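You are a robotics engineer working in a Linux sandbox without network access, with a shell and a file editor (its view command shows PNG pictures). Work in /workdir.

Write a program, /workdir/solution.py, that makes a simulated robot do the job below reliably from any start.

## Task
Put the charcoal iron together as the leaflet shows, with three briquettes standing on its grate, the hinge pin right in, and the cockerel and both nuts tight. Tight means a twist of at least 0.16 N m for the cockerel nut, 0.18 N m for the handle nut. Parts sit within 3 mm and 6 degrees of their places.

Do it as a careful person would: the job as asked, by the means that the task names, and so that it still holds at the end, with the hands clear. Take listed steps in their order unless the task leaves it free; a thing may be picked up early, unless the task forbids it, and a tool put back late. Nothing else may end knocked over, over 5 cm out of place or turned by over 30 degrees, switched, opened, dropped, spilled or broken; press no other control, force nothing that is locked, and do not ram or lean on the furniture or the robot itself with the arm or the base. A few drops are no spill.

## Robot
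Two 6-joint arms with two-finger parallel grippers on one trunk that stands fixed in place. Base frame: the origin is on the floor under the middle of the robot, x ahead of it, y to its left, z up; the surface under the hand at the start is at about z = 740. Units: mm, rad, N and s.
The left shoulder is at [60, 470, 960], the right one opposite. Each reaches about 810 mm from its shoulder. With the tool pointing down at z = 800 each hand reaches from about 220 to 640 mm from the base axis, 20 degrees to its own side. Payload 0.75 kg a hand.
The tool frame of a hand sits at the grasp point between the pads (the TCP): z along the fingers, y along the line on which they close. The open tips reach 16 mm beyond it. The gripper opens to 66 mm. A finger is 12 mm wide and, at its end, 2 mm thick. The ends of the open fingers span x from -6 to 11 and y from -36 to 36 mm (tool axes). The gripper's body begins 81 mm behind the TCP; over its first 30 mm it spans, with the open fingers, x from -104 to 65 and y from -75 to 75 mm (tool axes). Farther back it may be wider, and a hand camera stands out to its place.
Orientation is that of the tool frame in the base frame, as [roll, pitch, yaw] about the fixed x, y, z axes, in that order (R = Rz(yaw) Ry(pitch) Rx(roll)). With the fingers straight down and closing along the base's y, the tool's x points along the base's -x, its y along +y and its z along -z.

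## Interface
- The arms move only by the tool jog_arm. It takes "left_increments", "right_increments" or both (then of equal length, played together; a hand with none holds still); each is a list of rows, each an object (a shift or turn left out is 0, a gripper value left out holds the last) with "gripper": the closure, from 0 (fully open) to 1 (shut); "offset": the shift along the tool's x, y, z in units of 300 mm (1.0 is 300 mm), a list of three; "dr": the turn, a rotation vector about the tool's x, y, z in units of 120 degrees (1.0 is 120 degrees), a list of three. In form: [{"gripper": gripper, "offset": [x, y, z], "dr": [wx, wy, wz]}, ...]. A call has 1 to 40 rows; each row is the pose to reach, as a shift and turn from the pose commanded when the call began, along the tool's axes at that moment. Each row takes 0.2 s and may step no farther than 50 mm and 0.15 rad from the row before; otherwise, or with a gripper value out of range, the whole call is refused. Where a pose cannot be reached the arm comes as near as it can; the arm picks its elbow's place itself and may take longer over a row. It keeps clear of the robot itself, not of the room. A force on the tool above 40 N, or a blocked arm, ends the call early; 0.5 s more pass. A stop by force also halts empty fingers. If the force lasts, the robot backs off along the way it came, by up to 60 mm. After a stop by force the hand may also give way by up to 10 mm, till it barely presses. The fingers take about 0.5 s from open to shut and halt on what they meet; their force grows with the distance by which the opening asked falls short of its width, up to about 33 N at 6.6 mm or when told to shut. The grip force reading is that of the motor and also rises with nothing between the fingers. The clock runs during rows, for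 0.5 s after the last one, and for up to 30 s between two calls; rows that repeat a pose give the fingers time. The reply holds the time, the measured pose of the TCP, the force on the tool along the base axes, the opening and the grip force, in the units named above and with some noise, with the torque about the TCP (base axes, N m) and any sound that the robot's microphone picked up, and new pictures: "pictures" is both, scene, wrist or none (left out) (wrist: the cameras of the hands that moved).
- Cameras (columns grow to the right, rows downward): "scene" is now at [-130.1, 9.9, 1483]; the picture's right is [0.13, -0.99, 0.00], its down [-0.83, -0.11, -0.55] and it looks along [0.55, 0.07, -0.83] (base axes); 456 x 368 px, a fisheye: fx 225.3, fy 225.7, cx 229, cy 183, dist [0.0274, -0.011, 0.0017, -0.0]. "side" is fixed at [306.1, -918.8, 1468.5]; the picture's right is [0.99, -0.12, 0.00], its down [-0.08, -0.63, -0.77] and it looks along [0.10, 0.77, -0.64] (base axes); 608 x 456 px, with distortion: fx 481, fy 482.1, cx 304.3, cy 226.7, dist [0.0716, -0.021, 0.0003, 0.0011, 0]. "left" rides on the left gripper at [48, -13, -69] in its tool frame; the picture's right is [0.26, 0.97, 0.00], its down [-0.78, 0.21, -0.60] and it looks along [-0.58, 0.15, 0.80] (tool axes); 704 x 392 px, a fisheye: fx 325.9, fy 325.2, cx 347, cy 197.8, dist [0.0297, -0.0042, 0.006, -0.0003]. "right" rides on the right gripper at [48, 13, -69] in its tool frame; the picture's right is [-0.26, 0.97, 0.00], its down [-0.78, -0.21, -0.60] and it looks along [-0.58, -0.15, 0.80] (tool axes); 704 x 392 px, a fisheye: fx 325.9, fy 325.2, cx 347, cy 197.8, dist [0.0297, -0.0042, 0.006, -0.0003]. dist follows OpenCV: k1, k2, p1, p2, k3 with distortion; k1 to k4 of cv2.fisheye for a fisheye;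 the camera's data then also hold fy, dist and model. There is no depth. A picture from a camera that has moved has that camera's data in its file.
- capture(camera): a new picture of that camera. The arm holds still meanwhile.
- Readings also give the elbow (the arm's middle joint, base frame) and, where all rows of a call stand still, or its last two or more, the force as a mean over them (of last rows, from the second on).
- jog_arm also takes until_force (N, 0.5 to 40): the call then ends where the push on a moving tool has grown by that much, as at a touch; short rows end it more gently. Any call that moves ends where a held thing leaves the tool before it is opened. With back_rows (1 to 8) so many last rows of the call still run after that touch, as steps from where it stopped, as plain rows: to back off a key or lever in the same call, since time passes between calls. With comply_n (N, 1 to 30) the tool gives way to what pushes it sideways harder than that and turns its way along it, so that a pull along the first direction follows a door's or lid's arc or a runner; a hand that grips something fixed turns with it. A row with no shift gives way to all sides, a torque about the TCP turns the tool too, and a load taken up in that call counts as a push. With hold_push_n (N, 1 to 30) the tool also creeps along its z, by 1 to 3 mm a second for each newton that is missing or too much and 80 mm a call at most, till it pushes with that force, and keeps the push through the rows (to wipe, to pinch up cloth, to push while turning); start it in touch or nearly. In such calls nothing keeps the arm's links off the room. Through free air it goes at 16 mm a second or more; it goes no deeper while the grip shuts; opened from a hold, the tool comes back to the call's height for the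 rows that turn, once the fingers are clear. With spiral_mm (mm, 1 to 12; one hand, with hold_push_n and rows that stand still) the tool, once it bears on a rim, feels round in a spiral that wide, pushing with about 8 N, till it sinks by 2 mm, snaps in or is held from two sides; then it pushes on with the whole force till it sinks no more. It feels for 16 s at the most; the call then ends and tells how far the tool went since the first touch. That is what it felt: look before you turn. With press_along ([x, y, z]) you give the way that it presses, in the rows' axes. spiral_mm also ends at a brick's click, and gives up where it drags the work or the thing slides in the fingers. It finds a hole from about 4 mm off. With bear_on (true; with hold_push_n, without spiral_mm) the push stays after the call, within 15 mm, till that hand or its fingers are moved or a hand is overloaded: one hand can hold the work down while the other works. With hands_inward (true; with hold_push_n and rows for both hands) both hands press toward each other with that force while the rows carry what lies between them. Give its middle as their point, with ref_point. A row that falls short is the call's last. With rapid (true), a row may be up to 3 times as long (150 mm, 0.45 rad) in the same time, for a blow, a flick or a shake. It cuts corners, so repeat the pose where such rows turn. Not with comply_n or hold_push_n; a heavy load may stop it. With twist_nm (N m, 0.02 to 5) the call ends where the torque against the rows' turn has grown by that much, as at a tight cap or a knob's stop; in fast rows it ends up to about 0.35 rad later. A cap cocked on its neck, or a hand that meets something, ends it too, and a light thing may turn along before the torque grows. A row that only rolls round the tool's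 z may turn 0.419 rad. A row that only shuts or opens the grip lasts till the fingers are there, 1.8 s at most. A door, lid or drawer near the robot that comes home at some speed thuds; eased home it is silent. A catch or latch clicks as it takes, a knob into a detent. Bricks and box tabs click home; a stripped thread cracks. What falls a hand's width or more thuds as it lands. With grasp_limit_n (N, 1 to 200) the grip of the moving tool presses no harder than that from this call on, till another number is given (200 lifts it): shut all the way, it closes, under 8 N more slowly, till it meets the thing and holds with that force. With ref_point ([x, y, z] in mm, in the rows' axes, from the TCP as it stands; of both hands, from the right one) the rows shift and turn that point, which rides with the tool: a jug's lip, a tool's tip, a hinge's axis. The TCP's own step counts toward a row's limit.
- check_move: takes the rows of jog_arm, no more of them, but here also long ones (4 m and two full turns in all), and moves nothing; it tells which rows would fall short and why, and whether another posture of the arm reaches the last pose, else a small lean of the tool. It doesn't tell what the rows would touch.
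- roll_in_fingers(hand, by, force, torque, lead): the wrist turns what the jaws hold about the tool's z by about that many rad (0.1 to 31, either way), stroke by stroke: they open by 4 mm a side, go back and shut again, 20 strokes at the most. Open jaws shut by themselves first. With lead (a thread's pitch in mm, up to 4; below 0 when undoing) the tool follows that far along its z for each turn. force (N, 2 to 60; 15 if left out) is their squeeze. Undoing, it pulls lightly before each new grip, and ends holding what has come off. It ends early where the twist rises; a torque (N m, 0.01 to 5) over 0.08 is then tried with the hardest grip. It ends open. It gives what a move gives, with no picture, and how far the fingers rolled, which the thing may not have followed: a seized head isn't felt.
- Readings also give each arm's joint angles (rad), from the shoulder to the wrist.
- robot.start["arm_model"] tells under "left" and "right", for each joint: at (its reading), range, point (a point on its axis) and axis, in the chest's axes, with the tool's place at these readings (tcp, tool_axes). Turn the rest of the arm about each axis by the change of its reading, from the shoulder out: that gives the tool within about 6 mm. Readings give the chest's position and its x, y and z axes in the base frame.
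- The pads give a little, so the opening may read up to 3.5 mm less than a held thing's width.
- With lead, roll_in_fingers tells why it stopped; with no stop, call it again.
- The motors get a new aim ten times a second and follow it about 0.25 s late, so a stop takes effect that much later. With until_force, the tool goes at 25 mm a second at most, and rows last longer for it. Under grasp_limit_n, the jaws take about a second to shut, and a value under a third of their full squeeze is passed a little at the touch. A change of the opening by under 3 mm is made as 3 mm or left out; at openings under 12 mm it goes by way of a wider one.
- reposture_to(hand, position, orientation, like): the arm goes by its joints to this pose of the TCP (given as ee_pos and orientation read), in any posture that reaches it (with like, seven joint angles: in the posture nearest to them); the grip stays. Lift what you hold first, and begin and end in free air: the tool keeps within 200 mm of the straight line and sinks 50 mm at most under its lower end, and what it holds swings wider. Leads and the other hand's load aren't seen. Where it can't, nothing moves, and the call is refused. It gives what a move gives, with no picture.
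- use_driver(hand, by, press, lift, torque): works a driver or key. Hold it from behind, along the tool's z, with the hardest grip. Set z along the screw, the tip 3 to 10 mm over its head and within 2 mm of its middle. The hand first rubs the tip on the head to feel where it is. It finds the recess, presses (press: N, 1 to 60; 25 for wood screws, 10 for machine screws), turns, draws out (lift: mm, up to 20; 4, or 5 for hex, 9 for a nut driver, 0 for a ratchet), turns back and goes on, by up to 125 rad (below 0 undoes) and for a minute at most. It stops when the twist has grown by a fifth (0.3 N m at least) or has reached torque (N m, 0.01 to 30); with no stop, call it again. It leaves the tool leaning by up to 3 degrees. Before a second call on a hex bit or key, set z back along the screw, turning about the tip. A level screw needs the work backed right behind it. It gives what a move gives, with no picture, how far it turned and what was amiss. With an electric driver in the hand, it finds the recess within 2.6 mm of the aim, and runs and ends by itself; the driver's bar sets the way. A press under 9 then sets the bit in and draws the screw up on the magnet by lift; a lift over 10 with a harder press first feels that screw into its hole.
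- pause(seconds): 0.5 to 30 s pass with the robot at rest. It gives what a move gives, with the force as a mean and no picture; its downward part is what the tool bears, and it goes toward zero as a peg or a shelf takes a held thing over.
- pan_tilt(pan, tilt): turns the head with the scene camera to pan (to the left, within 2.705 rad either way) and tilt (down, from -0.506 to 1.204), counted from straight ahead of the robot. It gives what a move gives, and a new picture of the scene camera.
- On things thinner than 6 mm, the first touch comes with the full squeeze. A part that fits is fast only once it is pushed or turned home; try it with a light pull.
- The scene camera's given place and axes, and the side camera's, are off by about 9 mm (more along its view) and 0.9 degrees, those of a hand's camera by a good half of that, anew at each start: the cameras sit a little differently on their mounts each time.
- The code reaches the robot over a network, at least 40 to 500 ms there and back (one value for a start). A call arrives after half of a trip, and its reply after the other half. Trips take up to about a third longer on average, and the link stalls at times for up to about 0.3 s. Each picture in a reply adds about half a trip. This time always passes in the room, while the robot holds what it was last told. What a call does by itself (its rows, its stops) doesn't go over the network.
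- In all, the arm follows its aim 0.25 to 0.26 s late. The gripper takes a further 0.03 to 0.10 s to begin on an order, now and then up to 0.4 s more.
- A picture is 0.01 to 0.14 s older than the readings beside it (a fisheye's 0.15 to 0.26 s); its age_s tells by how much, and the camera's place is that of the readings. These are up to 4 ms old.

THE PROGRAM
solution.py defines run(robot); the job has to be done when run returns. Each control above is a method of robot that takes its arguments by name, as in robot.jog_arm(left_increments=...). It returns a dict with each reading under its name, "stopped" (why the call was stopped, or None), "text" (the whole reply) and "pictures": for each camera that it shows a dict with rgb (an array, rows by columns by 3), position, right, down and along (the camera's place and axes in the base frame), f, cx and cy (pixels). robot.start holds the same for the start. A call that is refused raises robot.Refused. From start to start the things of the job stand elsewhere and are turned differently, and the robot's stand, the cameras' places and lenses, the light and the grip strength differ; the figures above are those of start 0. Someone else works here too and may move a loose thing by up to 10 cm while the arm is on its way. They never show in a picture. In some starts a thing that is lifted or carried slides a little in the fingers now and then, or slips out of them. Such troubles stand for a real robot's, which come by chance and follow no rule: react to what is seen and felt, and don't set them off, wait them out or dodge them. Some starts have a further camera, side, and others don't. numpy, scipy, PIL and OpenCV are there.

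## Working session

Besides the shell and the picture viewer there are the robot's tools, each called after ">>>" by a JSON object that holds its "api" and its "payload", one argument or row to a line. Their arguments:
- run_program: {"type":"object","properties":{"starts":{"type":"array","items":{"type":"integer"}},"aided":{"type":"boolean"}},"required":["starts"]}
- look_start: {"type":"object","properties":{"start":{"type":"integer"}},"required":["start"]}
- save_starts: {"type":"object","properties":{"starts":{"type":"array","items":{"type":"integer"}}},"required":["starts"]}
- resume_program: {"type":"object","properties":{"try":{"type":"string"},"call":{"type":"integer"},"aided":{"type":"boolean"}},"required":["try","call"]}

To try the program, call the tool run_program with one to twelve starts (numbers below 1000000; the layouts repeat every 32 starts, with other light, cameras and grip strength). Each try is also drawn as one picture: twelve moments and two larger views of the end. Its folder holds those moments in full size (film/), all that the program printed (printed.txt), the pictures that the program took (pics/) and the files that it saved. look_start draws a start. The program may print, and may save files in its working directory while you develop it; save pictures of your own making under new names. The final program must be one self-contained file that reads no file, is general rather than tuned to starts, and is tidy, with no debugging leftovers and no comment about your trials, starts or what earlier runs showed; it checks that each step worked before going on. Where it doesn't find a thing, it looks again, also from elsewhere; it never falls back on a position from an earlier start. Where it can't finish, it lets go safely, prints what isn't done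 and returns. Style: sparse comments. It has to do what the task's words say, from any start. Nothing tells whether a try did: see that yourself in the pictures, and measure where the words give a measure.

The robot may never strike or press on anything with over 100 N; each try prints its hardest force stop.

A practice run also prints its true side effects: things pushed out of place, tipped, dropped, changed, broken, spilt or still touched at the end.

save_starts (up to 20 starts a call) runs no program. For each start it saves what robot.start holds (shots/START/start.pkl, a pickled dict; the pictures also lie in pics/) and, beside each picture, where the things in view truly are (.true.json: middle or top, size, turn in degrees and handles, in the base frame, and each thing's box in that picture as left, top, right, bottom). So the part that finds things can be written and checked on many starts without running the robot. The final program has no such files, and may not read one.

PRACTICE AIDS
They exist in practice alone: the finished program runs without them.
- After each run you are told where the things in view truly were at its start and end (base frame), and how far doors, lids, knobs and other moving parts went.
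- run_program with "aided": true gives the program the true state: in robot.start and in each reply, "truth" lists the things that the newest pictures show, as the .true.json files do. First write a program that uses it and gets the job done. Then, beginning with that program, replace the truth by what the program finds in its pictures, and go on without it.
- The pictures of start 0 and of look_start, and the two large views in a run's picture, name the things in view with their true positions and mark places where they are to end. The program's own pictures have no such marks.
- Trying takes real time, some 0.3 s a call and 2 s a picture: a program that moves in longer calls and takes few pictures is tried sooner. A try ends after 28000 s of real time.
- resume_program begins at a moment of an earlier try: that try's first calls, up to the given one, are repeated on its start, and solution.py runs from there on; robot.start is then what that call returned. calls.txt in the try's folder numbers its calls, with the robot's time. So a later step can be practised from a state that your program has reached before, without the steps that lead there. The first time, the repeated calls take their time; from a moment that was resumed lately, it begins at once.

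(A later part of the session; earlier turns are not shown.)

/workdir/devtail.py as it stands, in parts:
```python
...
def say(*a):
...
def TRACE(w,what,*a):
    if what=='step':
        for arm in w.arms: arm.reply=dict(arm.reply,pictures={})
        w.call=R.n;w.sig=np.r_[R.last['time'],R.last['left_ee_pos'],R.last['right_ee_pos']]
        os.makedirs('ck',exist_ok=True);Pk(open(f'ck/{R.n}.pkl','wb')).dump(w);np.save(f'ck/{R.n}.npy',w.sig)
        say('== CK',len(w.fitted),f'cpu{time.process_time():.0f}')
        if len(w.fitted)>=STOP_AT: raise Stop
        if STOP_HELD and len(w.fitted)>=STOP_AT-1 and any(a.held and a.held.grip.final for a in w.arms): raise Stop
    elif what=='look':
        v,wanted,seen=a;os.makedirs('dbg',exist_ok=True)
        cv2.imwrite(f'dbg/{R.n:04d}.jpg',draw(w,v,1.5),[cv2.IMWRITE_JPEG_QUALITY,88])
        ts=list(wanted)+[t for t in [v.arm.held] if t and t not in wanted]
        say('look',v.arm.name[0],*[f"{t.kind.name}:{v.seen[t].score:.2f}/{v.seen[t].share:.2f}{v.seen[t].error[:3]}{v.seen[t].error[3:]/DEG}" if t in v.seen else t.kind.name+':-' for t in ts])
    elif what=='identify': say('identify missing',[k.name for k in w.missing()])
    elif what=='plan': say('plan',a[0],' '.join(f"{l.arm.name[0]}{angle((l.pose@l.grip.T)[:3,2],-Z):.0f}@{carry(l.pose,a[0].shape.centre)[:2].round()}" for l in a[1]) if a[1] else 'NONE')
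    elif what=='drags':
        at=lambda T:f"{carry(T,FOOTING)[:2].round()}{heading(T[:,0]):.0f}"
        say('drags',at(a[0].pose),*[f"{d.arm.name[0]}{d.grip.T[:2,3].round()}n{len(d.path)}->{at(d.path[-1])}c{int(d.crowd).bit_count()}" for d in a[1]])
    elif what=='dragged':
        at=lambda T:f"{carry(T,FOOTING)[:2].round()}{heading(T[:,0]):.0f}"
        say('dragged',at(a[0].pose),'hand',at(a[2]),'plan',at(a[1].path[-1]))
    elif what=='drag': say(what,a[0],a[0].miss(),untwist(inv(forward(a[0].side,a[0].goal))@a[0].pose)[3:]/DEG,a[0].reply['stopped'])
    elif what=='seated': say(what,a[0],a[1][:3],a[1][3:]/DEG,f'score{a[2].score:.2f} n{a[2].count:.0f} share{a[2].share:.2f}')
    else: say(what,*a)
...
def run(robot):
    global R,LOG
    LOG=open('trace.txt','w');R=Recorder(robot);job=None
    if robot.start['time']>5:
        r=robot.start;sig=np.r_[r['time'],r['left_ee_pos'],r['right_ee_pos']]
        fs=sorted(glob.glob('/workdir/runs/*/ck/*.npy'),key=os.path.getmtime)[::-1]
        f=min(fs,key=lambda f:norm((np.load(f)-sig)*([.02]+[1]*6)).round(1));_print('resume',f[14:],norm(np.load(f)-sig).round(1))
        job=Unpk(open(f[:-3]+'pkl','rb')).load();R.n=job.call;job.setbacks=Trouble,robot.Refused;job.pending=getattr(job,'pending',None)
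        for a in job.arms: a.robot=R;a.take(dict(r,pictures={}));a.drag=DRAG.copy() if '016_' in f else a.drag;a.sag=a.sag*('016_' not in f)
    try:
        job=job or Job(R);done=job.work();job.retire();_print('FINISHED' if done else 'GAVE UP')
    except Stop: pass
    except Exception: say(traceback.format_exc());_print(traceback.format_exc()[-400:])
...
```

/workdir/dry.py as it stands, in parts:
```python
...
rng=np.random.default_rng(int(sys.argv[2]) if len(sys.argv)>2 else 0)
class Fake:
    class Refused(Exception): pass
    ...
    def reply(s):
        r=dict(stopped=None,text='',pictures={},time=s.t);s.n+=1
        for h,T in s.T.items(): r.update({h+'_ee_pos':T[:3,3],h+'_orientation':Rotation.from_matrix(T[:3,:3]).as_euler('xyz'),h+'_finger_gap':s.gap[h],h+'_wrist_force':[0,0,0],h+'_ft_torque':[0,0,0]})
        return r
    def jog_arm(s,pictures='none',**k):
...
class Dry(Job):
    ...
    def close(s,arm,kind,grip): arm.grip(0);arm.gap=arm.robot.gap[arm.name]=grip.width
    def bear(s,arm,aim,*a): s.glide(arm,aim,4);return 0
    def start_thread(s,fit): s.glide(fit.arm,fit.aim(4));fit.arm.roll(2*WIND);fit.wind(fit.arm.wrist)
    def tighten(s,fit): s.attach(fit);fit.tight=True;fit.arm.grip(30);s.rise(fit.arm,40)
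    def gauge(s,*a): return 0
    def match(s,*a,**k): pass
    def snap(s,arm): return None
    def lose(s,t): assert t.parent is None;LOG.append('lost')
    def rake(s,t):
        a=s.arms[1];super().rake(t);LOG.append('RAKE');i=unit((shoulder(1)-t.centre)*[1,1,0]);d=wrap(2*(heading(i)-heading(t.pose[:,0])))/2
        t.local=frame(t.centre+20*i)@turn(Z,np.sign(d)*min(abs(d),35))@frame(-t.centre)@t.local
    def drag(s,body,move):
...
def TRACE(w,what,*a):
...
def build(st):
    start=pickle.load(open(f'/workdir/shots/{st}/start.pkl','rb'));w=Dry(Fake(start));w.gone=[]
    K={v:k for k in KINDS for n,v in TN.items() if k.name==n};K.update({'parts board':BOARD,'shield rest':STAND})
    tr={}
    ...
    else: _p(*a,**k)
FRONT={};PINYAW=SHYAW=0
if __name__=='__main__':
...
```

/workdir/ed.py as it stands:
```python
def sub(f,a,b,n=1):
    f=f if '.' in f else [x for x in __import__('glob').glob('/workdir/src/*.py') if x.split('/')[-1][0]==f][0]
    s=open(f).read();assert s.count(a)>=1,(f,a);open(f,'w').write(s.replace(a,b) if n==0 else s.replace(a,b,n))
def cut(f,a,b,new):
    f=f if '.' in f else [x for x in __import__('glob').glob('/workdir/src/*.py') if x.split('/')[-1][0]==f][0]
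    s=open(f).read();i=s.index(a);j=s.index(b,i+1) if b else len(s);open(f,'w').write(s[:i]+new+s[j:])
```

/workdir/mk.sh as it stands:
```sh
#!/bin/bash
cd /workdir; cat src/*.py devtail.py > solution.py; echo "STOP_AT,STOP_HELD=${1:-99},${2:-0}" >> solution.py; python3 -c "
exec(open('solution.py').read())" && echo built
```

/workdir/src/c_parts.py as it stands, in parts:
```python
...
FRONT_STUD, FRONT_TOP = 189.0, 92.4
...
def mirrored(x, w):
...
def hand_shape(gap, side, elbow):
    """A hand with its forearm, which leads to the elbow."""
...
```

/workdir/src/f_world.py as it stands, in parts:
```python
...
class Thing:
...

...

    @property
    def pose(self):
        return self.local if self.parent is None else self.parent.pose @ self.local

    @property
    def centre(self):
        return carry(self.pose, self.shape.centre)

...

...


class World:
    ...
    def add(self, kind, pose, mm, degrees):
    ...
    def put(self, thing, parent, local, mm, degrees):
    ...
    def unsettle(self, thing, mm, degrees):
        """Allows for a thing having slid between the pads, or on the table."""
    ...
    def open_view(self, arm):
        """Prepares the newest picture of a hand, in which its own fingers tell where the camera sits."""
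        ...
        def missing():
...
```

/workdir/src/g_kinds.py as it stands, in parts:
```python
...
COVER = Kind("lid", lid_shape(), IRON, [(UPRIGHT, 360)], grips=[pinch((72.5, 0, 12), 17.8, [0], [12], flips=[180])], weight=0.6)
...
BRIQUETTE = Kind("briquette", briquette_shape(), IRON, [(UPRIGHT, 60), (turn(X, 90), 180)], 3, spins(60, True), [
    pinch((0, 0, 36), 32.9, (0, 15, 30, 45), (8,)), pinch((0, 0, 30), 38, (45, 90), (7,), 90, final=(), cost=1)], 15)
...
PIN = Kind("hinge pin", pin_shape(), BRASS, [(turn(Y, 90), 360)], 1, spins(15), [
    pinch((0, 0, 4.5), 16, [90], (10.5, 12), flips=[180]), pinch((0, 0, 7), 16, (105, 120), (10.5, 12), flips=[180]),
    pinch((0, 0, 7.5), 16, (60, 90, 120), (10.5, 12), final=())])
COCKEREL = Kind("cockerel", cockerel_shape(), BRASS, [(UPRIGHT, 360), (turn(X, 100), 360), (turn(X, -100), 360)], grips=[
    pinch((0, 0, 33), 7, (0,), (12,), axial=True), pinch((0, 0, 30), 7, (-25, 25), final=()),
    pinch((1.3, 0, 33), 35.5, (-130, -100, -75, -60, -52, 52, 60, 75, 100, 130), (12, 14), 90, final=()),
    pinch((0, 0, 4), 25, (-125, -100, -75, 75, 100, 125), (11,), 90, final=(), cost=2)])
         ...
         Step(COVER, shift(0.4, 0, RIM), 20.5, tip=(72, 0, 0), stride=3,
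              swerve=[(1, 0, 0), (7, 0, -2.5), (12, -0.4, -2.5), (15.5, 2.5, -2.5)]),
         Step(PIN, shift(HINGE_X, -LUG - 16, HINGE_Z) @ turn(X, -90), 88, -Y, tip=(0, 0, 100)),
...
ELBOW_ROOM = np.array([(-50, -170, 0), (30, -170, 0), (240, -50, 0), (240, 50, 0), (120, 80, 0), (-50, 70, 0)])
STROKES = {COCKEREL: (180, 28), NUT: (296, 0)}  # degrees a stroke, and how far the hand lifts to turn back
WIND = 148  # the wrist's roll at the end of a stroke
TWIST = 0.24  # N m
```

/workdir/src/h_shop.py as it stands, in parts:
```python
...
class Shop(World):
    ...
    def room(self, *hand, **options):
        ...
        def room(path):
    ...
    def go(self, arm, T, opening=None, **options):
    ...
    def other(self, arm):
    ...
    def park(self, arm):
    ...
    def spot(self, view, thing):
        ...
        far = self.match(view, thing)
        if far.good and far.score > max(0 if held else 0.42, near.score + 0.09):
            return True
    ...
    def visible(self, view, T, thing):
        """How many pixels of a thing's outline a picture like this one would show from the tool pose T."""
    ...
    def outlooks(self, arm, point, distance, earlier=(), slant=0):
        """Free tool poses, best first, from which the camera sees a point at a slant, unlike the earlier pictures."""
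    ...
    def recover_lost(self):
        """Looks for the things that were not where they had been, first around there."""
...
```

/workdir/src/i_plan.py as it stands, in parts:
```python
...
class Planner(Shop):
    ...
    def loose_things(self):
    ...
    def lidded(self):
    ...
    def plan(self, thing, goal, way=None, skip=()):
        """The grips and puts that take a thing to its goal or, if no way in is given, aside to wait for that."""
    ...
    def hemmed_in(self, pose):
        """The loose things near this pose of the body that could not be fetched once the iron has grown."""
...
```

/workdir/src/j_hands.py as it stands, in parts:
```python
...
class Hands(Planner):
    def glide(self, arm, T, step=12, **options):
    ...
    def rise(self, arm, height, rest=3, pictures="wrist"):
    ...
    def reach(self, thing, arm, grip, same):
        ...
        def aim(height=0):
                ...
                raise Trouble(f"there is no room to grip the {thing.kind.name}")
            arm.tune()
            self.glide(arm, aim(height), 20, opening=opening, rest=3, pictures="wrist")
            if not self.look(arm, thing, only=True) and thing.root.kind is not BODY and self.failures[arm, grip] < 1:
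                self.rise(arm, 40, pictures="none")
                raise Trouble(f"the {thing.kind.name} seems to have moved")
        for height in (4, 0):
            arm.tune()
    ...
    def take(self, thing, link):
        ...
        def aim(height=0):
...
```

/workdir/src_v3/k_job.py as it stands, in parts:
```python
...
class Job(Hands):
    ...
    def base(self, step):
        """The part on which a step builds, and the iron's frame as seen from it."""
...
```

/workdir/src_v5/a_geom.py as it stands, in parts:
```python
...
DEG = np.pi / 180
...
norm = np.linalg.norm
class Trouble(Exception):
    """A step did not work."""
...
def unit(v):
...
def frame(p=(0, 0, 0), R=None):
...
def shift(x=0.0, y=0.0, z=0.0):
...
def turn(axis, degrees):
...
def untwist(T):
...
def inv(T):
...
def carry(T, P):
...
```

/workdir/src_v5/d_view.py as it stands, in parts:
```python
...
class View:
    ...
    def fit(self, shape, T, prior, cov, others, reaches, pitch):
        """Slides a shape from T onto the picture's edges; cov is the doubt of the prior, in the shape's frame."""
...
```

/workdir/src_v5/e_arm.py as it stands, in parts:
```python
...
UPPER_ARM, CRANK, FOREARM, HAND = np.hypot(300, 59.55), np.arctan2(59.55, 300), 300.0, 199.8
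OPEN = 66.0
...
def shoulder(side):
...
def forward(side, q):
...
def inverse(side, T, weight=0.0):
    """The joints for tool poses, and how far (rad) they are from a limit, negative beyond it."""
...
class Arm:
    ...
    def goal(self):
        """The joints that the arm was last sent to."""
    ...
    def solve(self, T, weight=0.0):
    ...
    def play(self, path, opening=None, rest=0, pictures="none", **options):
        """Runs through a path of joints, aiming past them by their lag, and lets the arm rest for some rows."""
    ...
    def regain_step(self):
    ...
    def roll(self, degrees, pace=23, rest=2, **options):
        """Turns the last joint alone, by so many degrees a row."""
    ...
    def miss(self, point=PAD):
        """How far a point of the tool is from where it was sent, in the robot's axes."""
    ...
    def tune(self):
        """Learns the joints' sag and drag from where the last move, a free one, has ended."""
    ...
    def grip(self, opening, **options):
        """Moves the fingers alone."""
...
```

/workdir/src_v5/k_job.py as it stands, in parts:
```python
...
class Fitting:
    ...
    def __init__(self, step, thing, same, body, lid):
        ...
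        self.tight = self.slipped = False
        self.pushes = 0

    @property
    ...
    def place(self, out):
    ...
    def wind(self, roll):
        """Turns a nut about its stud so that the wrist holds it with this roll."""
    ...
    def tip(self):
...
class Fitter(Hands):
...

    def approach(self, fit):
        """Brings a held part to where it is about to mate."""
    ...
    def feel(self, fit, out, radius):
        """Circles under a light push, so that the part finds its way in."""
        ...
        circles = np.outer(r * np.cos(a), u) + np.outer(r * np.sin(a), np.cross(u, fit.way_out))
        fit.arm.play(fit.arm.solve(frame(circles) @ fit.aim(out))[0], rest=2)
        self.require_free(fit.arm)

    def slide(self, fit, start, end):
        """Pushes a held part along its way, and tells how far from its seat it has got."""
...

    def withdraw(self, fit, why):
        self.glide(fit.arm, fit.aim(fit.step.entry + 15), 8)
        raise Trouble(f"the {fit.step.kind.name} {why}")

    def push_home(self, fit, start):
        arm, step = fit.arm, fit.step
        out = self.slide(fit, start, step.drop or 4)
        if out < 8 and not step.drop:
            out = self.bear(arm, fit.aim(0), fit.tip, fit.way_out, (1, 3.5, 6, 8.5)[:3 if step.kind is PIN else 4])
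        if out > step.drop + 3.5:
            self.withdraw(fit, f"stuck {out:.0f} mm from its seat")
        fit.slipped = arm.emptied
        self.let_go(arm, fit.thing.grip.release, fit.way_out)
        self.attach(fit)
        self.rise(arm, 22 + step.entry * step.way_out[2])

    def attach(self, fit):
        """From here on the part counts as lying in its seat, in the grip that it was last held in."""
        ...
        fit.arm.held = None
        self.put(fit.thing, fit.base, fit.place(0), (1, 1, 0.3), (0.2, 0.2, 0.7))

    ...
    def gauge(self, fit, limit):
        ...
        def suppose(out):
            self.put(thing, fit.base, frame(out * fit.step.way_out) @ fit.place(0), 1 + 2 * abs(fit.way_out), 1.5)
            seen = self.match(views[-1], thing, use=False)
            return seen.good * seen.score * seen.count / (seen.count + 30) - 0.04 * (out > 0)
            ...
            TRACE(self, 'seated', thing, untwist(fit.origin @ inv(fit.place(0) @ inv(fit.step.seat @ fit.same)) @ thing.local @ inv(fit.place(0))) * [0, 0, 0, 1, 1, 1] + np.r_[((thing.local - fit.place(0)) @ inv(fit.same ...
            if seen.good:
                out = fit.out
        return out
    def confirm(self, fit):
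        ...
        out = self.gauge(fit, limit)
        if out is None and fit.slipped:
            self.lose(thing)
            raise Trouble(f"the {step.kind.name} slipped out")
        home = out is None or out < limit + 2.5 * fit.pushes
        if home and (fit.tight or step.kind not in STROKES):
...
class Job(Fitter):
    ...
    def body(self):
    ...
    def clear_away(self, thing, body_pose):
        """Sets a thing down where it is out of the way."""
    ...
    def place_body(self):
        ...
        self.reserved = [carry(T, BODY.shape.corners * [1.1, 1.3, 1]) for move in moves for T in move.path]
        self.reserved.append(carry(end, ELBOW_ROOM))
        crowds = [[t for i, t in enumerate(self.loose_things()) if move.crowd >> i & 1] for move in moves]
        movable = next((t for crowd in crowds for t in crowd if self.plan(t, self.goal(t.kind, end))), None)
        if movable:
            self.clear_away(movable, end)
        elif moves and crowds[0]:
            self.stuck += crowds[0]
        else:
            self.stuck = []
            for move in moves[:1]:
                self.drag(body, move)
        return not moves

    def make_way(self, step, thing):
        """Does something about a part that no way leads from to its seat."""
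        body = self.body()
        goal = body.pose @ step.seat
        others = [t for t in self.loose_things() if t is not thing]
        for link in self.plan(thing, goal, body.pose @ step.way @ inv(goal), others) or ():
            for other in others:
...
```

```bash
cd /workdir; cat > /tmp/e2.py <<'E'
exec(open('/workdir/ed.py').read())
sub('h','far.score > max(0 if held else 0.42, near.score + 0.09):','far.score > max(0 if held else 0.42, near.score * (near.doubt < 20) + 0.08):')
sub('g','[(1, 0, 0), (7, 0, -2.5), (12, -0.4, -2.5), (15.5, 2.5, -2.5)]','[(1, 0, 0), (7, -1, -2.5), (12, -1.2, -2.5), (15.5, 2.5, -2.5)]')
sub('k','''        self.pushes = 0
''','''        self.pushes, self.turned = 0, 0.0
''')
sub('k','''    def approach(self, fit):''','''    def watch(self, fit):
        """Has the other hand look from the side at the held part and the iron."""
        worker, arm = fit.arm, self.other(fit.arm)
        point = fit.thing.pose[:3] @ inv(fit.same) @ fit.step.tip[:, 3]
        own = point - (worker.pose @ worker.mount)[:3, 3]
        self.screens = [(hand_shape(round(worker.gap), worker.side, carry(inv(worker.pose), worker.elbow)), worker.pose)]
        try:
            def worth(T):
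                apart = worker.side * (carry(T, -HAND * Z) - carry(worker.pose, -HAND * Z))[1] > 170
                across = norm(np.cross(unit(own), unit(point - (T @ arm.mount)[:3, 3])))
                if not apart or self.room(arm, T[None], OPEN)[0] < 35:
                    return 0
                return across ** 2 * np.sqrt(self.visible(view, T, fit.thing) * self.visible(view, T, fit.landmark))

            arm.grip(OPEN)
            view = self.snap(arm)
            post = max(islice(self.outlooks(arm, point, 190, slant=60), 120), key=worth, default=None)
            if post is not None and worth(post) > 20:
                self.parked.discard(arm)
                self.go(arm, post, rest=3, pictures="wrist")
                worker.take(arm.reply)
                view = self.snap(arm)
                TRACE(self, 'watch', fit)
                if self.spot(view, fit.landmark):
                    self.unsettle(fit.thing, 0.7, 1)
                    self.spot(view, fit.thing)
                TRACE(self, 'look', view, [fit.landmark, fit.thing], True)
                TRACE(self, 'watch', fit)
                self.park(arm)
                worker.take(arm.reply)
        finally:
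            self.screens = []

    def approach(self, fit):''')
sub('k','''        arm.tune()
        self.glide(arm, fit.aim(entry + 2), 4)
''','''        arm.tune()
        if fit.thing.fumbles or fit.step.kind in (COVER, PIN, COCKEREL):
            self.watch(fit)
            self.glide(arm, fit.aim(entry + 5), 4)
        self.glide(arm, fit.aim(entry + 2), 4)
''')
sub('k','''        fit.arm.play(fit.arm.solve(frame(circles) @ fit.aim(out))[0], rest=2)
''','''        moves = frame(circles)
        if fit.step.kind is COVER and out < 11:  # its tongue is between the lugs, so only its nose can go sideways
            swings = shift(0.6 * r * np.sin(a)) @ turn(Z, r * np.cos(a) / FRONT_STUD / DEG)
            moves = fit.base.pose @ swings @ inv(fit.base.pose)
        fit.arm.play(fit.arm.solve(moves @ fit.aim(out))[0], rest=2)
''')
cut('k','''    def withdraw(self''','''        fit.slipped = arm.emptied''','''    def withdraw(self, fit, why):
        fit.thing.fumbles += 1
        self.glide(fit.arm, fit.aim(fit.step.entry + 15), 8)
        raise Trouble(f"the {fit.step.kind.name} {why}")

    def push_home(self, fit, start):
        arm, step = fit.arm, fit.step
        out, near = self.slide(fit, start, step.drop or 4), step.drop + (7 if step.kind is BRIQUETTE else 3.5)
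        for again in (False, True):
            if out < 9 and not step.drop and (out > near or not again):
                if again:
                    self.feel(fit, out - 5, 3.5)
                out = self.bear(arm, fit.aim(0), fit.tip, fit.way_out, (1, 3.5, 6, 8.5)[:3 if step.kind is PIN else 4])
        if out > near:
            self.withdraw(fit, f"stuck {out:.0f} mm from its seat")
''')
sub('k','''        self.put(fit.thing, fit.base, fit.place(0), (1, 1, 0.3), (0.2, 0.2, 0.7))''','''        play = ((0.4, 0.5, 0.1), (0.05, 0.05, 0.3)) if kind is COVER else ((1, 1, 0.3), (0.2, 0.2, 0.7))
        self.put(fit.thing, fit.base, fit.place(0), *play)''')
cut('k','''    def start_thread(''','''    def gauge(''','''    def screw(self, fit, degrees, **options):
        """Turns a held nut clockwise about its own axis, wherever in the fingers that lies."""
        arm = fit.arm
        arm.regain_step()
        start = forward(arm.side, arm.goal)
        axis = frame((start @ fit.tip)[:3, 3])
        turns = turn(Z, -np.linspace(0, degrees, int(abs(degrees) / 6) + 2)[1:])
        arm.play(arm.solve(axis @ turns @ inv(axis) @ start)[0], rest=2, **options)
        fit.wind(arm.wrist)

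    def start_thread(self, fit):
        """Sets a nut on its stud, gives it a first turn, and tries with a light pull whether the thread has caught."""
        arm, entry = fit.arm, fit.step.entry
        if self.slide(fit, entry - 4, entry - 4) > entry - 1.5:
            self.withdraw(fit, "did not go on its stud")
        self.bear(arm, fit.aim(entry - 4), fit.tip, Z, np.arange(2, entry, 2.5))
        self.screw(fit, 2 * WIND, twist_nm=TWIST)
        cocked, out = arm.halted, fit.out
        self.glide(arm, fit.aim(out + 4.5), 3)
        TRACE(self, 'pulled', arm, cocked, out, fit.out - out)
        if cocked or fit.out > out + 2.2:
            self.screw(fit, -WIND - arm.wrist)
            self.withdraw(fit, "did not catch on its thread")
        self.glide(arm, fit.aim(out - 1), 3)

    def tighten(self, fit):
        """Turns a held nut stroke by stroke, at first briskly, till its twist has stopped the wrist twice running."""
        arm, thing = fit.arm, fit.thing
        (sweep, lift), opening, resisted, drift = STROKES[thing.kind], round(thing.grip.width) + 8, False, np.zeros(3)
        self.attach(fit)
        for _ in range(int(360 / sweep * fit.step.entry)):
            arm.grip(opening)
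            if arm.wrist > WIND - 50:
                if lift or not arm.in_step:
                    self.rise(arm, lift, rest=0, pictures="none")
                arm.roll(-min(sweep, arm.wrist + WIND), rest=0)
            fit.wind(arm.wrist)
            self.glide(arm, frame(drift) @ fit.aim(1.5), 10, rest=1)
            self.close(arm, thing.kind, thing.grip)
            stroke = min(WIND - arm.wrist, sweep)
            fit.turned += stroke
            arm.roll(stroke, 21 if fit.turned < 3.6 * 360 and not resisted else 8, twist_nm=TWIST)
            TRACE(self, 'stroke', arm, arm.wrist, arm.miss(), str(arm.reply[arm.name + '_ft_torque']), arm.halted, drift)
            fit.wind(arm.wrist)
            thing.local, drift = fit.place(0), drift - 0.35 * arm.miss() * [1, 1, 0]
            before, resisted = resisted, "torque grew" in (arm.reply["stopped"] or "")
            fit.tight = before and resisted
            if fit.tight or (arm.halted and not resisted):
                break
        arm.grip(opening)
        self.rise(arm, 20 + lift)
        self.unsettle(fit.base, 1.5, 1)

''')
sub('k','''1 + 2 * abs(fit.way_out), 1.5)''','''1 + 2 * abs(fit.way_out),
                     (1.5, 1.5, 6 if thing.kind in STROKES else 1.5))''')
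sub('k','''            if seen.good:
                out = fit.out''','''            if seen.good and seen.score > 0.38:
                out = fit.out''')
sub('k','''        if out is None and fit.slipped:
            self.lose(thing)
            raise Trouble(f"the {step.kind.name} slipped out")
''','''        if out is None:
            self.lose(thing)
            self.recover_lost()
            if fit.slipped or step.kind not in self.missing():
                raise Trouble(f"the {step.kind.name} has fallen off")
            fit.thing = self.add(step.kind, np.eye(4), 0, 0)
            fit.thing.grip, thing = thing.grip, fit.thing
            self.attach(fit)
''')
cut('k','''        self.reserved.append(carry(end, ELBOW_ROOM))''','''    def make_way(''','''        crowds = [[t for i, t in enumerate(self.loose_things()) if move.crowd >> i & 1] for move in moves]
        hemmed = self.hemmed_in(end) if self.lidded() else []
        self.reserved.append(carry(end, WIDE_BERTH if hemmed else ELBOW_ROOM))
        movable = next((t for crowd in [*crowds, hemmed] for t in crowd if self.plan(t, self.goal(t.kind, end))), None)
        if movable:
            self.clear_away(movable, end)
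        elif moves and crowds[0]:
            self.stuck += crowds[0]
        elif hemmed and not moves and len(self.awkward) < 3:
            self.awkward.append(body.pose)
        else:
            self.stuck = []
            for move in moves[:1]:
                self.drag(body, move)
            return not moves
        return False

''')
sub('g','''STROKES = {''','''WIDE_BERTH = np.c_[mirrored([-130, 130, 330], [160, 170, 110]), np.zeros(6)]
STROKES = {''')
sub('e','''    @property
    def weight(self):''','''    @property
    def elbow(self):
        return np.array(self.reply[self.name + "_elbow"])

    @property
    def weight(self):''')
sub('devtail.py',"""    elif what=='identify'""","""    elif what=='watch':
        f=a[0];d=inv(f.base.pose@f.place(f.step.entry+6.5)@inv(f.same)@f.step.tip)@f.thing.pose@inv(f.same)@f.step.tip;d=untwist(d);say('watch',d[:3],d[3:]/DEG)
    elif what=='identify'""")
sub('devtail.py',"job.pending=getattr(job,'pending',None)","job.screens=[];[t.__dict__.setdefault('fumbles',0) for t in job.things]")
sub('dry.py',"h+'_wrist_force':[0,0,0],","h+'_wrist_force':[0,0,0],h+'_elbow':elbow(1 if h=='right' else -1,T),")
sub('dry.py',"class Fake:","""def elbow(side,T):
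    a=inverse(side,T)[0]/DEG;return carry(frame(shoulder(side))@turn(Z,side*a[0])@turn(Y,a[1]),[59.55,0,300])
class Fake:""")
sub('dry.py',"    def snap(s,arm): return None","""    def snap(s,arm):
        v=copy.copy(VIEWS[arm.name]);v.arm=arm;return v
    def spot(s,view,t):
        if t.parent in s.arms: CNT['watch']+=1;T=view.arm.pose;WL.append((t.kind.name[:3],round(s.visible(view,T,t)),round(s.room(view.arm,T[None],OPEN)[0])))
        return True""")
sub('dry.py',"    def start_thread(s,fit): s.glide(fit.arm,fit.aim(4));fit.arm.roll(2*WIND);fit.wind(fit.arm.wrist)","    def start_thread(s,fit): s.glide(fit.arm,fit.aim(4));s.screw(fit,2*WIND)")
sub('dry.py',"w=Dry(Fake(start));w.gone=[]","w=Dry(Fake(start));w.gone=WL;WL.clear()\n    for a in w.arms: VIEWS[a.name]=w.open_view(a)")
sub('dry.py',"FRONT={};","VIEWS={};WL=[];FRONT={};")
E
python3 /tmp/e2.py; export OMP_NUM_THREADS=1; (timeout 560 python3 dry.py 8,18,0,1 1 > /tmp/d1.txt 2>&1 & timeout 560 python3 dry.py 27,4,23,9 1 > /tmp/d2.txt 2>&1; wait); cut -c1-600 /tmp/d1.txt /tmp/d2.txt
```

```text
8 FAIL at 3 sim895 calls473 cpu39 {'put shutter': 2, 'put handle': 1, 'drag': 2, 'put briquette': 23} 
    shutt:r20 r20 | shutt:r20 r20 | handl:l0 l0 | handl:l0 l0 | D449,144,-100 | D414,109,-24 | shutt:r20 r20 l45 l45 | shutt:r20 r20 l45 l45 | shutt:l45 l45 | shutt:l45 l45 | grate:l0 l0 | grate:l0 l0 | briqu:l15 l15 | briqu:l15 l15 l0 l0 | briqu:l0 l0 | briqu:l0 l0 | briqu:l0 l0 | briqu:l0 l0 l0 l0 | briqu:l0 l0 | briqu:l0 l0 l0 l0 | briqu:l0 l0 | briqu:l0 l0 l0 l0 | briqu:l0 l0 | briqu:l0 l0 l0 l0 | briqu:l0 l0 | briqu:l0 l0 l0 l0 | briqu:l0 l0 | briqu:l0 l0 l0 l0 | briqu:l0 l0 | briqu:l0 l0 l0 l0 | briqu:l0 l0 | briqu:l0 l0 l0 l0 | briqu:l0 l0 | briqu:l0 l0 l0 l0 | briqu:l0 l0 | briqu:l0 l0
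18 FAIL at 3 sim898 calls464 cpu40 {'put lid': 1, 'put handle': 1, 'drag': 2, 'put briquette': 23} 
    lid:l0 l0 | lid:l0 l0 | handl:r0 r0 | handl:r0 r0 | D402,5,87 | D342,94,87 | shutt:r35 r55 | shutt:r35 r55 | grate:l0 l0 | grate:l0 l0 | briqu:l45 l45 l0 l0 | briqu:l45 l45 l0 l0 | briqu:l0 l0 | briqu:l0 l0 | briqu:l45 l45 l0 l0 | briqu:l45 l45 l0 l0 | briqu:l0 l0 | briqu:l0 l0 l0 l0 | briqu:l0 l0 | briqu:l0 l0 l0 l0 | briqu:l0 l0 | briqu:l0 l0 l0 l0 | briqu:l0 l0 | briqu:l0 l0 l0 l0 | briqu:l0 l0 | briqu:l0 l0 l0 l0 | briqu:l0 l0 | briqu:l0 l0 l0 l0 | briqu:l0 l0 | briqu:l0 l0 l0 l0 | briqu:l0 l0 | briqu:l0 l0 l0 l0 | briqu:l0 l0 | briqu:l0 l0 l0 l0 | briqu:l0 l0 | briqu:l0 l0 l0 l0 | bri
0 FAIL at 2 sim866 calls454 cpu40 {'put grate': 1, 'put lid': 1, 'put short sleeve': 1, 'drag': 2, 'put shutter': 1, 'put briquette': 22} 
    grate:l15 l15 | grate:l15 l15 | lid:l0 l0 | lid:l0 l0 | short:r0 r0 | short:r0 r0 | D418,49,7 | D296,65,92 | shutt:r25 r25 r35 r55 | shutt:r25 r25 r35 r55 | shutt:r35 r55 | shutt:r35 r55 | grate:l15 l15 | grate:l15 l15 | briqu:l0 l0 | briqu:l0 l0 l0 l0 | briqu:l0 l0 | briqu:l0 l0 l0 l0 | briqu:l0 l0 | briqu:l0 l0 l0 l0 | briqu:l0 l0 | briqu:l0 l0 l0 l0 | briqu:l0 l0 | briqu:l0 l0 l0 l0 | briqu:l0 l0 | briqu:l0 l0 l0 l0 | briqu:l0 l0 | briqu:l0 l0 l0 l0 | briqu:l0 l0 | briqu:l0 l0 l0 l0 | briqu:l0 l0 | briqu:l0 l0 l0 l0 | briqu:l0 l0 | briqu:l0 l0 l0 l0 | briqu:l0 l0 | briqu:l0 l0 l0 l0 | b
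1 FAIL at 2 sim857 calls445 cpu38 {'put handle': 1, 'put lid': 1, 'drag': 2, 'put shutter': 1, 'put briquette': 22} 
    handl:r0 r0 | handl:r0 r0 | lid:l0 l0 | lid:l0 l0 | D400,76,67 | D355,82,82 | shutt:r20 r20 r35 r55 | shutt:r20 r20 r35 r55 | shutt:r35 r55 | shutt:r35 r55 | grate:l0 l0 | grate:l0 l0 | briqu:l15 l15 | briqu:l15 l15 l0 l0 | briqu:l0 l0 | briqu:l0 l0 l0 l0 | briqu:l0 l0 | briqu:l0 l0 l0 l0 | briqu:l0 l0 | briqu:l0 l0 l0 l0 | briqu:l0 l0 | briqu:l0 l0 l0 l0 | briqu:l0 l0 | briqu:l0 l0 l0 l0 | briqu:l0 l0 | briqu:l0 l0 l0 l0 | briqu:l0 l0 | briqu:l0 l0 l0 l0 | briqu:l0 l0 | briqu:l0 l0 l0 l0 | briqu:l0 l0 | briqu:l0 l0 l0 l0 | briqu:l0 l0 | briqu:l0 l0 l0 l0 | briqu:l0 l0 | briqu:l0 l0 l0 l0 
27 FAIL at 2 sim866 calls451 cpu43 {'put handle': 1, 'put short sleeve': 1, 'put shutter': 1, 'drag': 3, 'put briquette': 22} 
    handl:l0 l0 | handl:l0 l0 | short:l15 l15 | short:l15 l15 | shutt:r25 r25 | shutt:r25 r25 | D508,159,174 | D357,116,80 | D378,140,79 | shutt:r35 r55 | shutt:r35 r55 | grate:l0 l0 | grate:l0 l0 | briqu:l15 l15 | briqu:l15 l15 l0 l0 | briqu:l0 l0 | briqu:l0 l0 l0 l0 | briqu:l0 l0 | briqu:l0 l0 l0 l0 | briqu:l0 l0 | briqu:l0 l0 l0 l0 | briqu:l0 l0 | briqu:l0 l0 l0 l0 | briqu:l0 l0 | briqu:l0 l0 l0 l0 | briqu:l0 l0 | briqu:l0 l0 l0 l0 | briqu:l0 l0 | briqu:l0 l0 l0 l0 | briqu:l0 l0 | briqu:l0 l0 l0 l0 | briqu:l0 l0 | briqu:l0 l0 l0 l0 | briqu:l0 l0 | briqu:l0 l0 l0 l0 | briqu:l0 l0 | briqu:l0 
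4 FAIL at 3 sim907 calls466 cpu48 {'put short sleeve': 1, 'put handle': 1, 'put lid': 1, 'drag': 2, 'put briquette': 22} 
    short:r15 r15 | short:r15 r15 | handl:l0 l0 | handl:l0 l0 | lid:l0 l0 | lid:l0 l0 | D431,-6,159 | D357,88,78 | shutt:r35 r55 | shutt:r35 r55 | grate:l0 l0 | grate:l0 l0 | briqu:l15 l15 | briqu:l15 l15 | briqu:l30 l30 l0 l0 | briqu:l30 l30 l0 l0 | briqu:l0 l0 | briqu:l0 l0 l0 l0 | briqu:l0 l0 | briqu:l0 l0 l0 l0 | briqu:l0 l0 | briqu:l0 l0 l0 l0 | briqu:l0 l0 | briqu:l0 l0 l0 l0 | briqu:l0 l0 | briqu:l0 l0 l0 l0 | briqu:l0 l0 | briqu:l0 l0 l0 l0 | briqu:l0 l0 | briqu:l0 l0 l0 l0 | briqu:l0 l0 | briqu:l0 l0 l0 l0 | briqu:l0 l0 | briqu:l0 l0 l0 l0 | briqu:l0 l0 | briqu:l0 l0 l0 l0 | briqu:l0 
23 FAIL at 2 sim883 calls450 cpu43 {'put briquette': 23, 'put lid': 1, 'put handle': 1, 'drag': 2} 
    briqu:l15 l15 | briqu:l15 l15 | lid:l0 l0 | lid:l0 l0 | handl:l0 l0 | handl:l0 l0 | D362,27,37 | D332,80,96 | shutt:r35 r55 | shutt:r35 r55 | grate:l0 l0 | grate:l0 l0 | briqu:l30 l30 l0 l0 | briqu:l30 l30 l0 l0 | briqu:l0 l0 | briqu:l0 l0 l0 l0 | briqu:l0 l0 | briqu:l0 l0 l0 l0 | briqu:l0 l0 | briqu:l0 l0 l0 l0 | briqu:l0 l0 | briqu:l0 l0 l0 l0 | briqu:l0 l0 | briqu:l0 l0 l0 l0 | briqu:l0 l0 | briqu:l0 l0 l0 l0 | briqu:l0 l0 | briqu:l0 l0 l0 l0 | briqu:l0 l0 | briqu:l0 l0 l0 l0 | briqu:l0 l0 | briqu:l0 l0 l0 l0 | briqu:l0 l0 | briqu:l0 l0 l0 l0 | briqu:l0 l0 | briqu:l0 l0 l0 l0 | briqu:l0
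9 FAIL at 2 sim835 calls440 cpu31 {'put lid': 1, 'drag': 2, 'put shutter': 2, 'put briquette': 22} 
    lid:l0 l0 | lid:l0 l0 | D512,31,-28 | D414,85,-29 | shutt:r25 r25 r0 r0 l35 l55 | shutt:r25 r25 r0 r0 l35 l55 | shutt:r0 r0 l35 l55 | shutt:r0 r0 l35 l55 | shutt:l35 l55 | shutt:l35 l55 | grate:l0 l0 | grate:l0 l0 | briqu:l0 l0 | briqu:l0 l0 l0 l0 | briqu:l0 l0 | briqu:l0 l0 l0 l0 | briqu:l0 l0 | briqu:l0 l0 l0 l0 | briqu:l0 l0 | briqu:l0 l0 l0 l0 | briqu:l0 l0 | briqu:l0 l0 l0 l0 | briqu:l0 l0 | briqu:l0 l0 l0 l0 | briqu:l0 l0 | briqu:l0 l0 l0 l0 | briqu:l0 l0 | briqu:l0 l0 l0 l0 | briqu:l0 l0 | briqu:l0 l0 l0 l0 | briqu:l0 l0 | briqu:l0 l0 l0 l0 | briqu:l0 l0 | briqu:l0 l0 l0 l0 | briqu:
```

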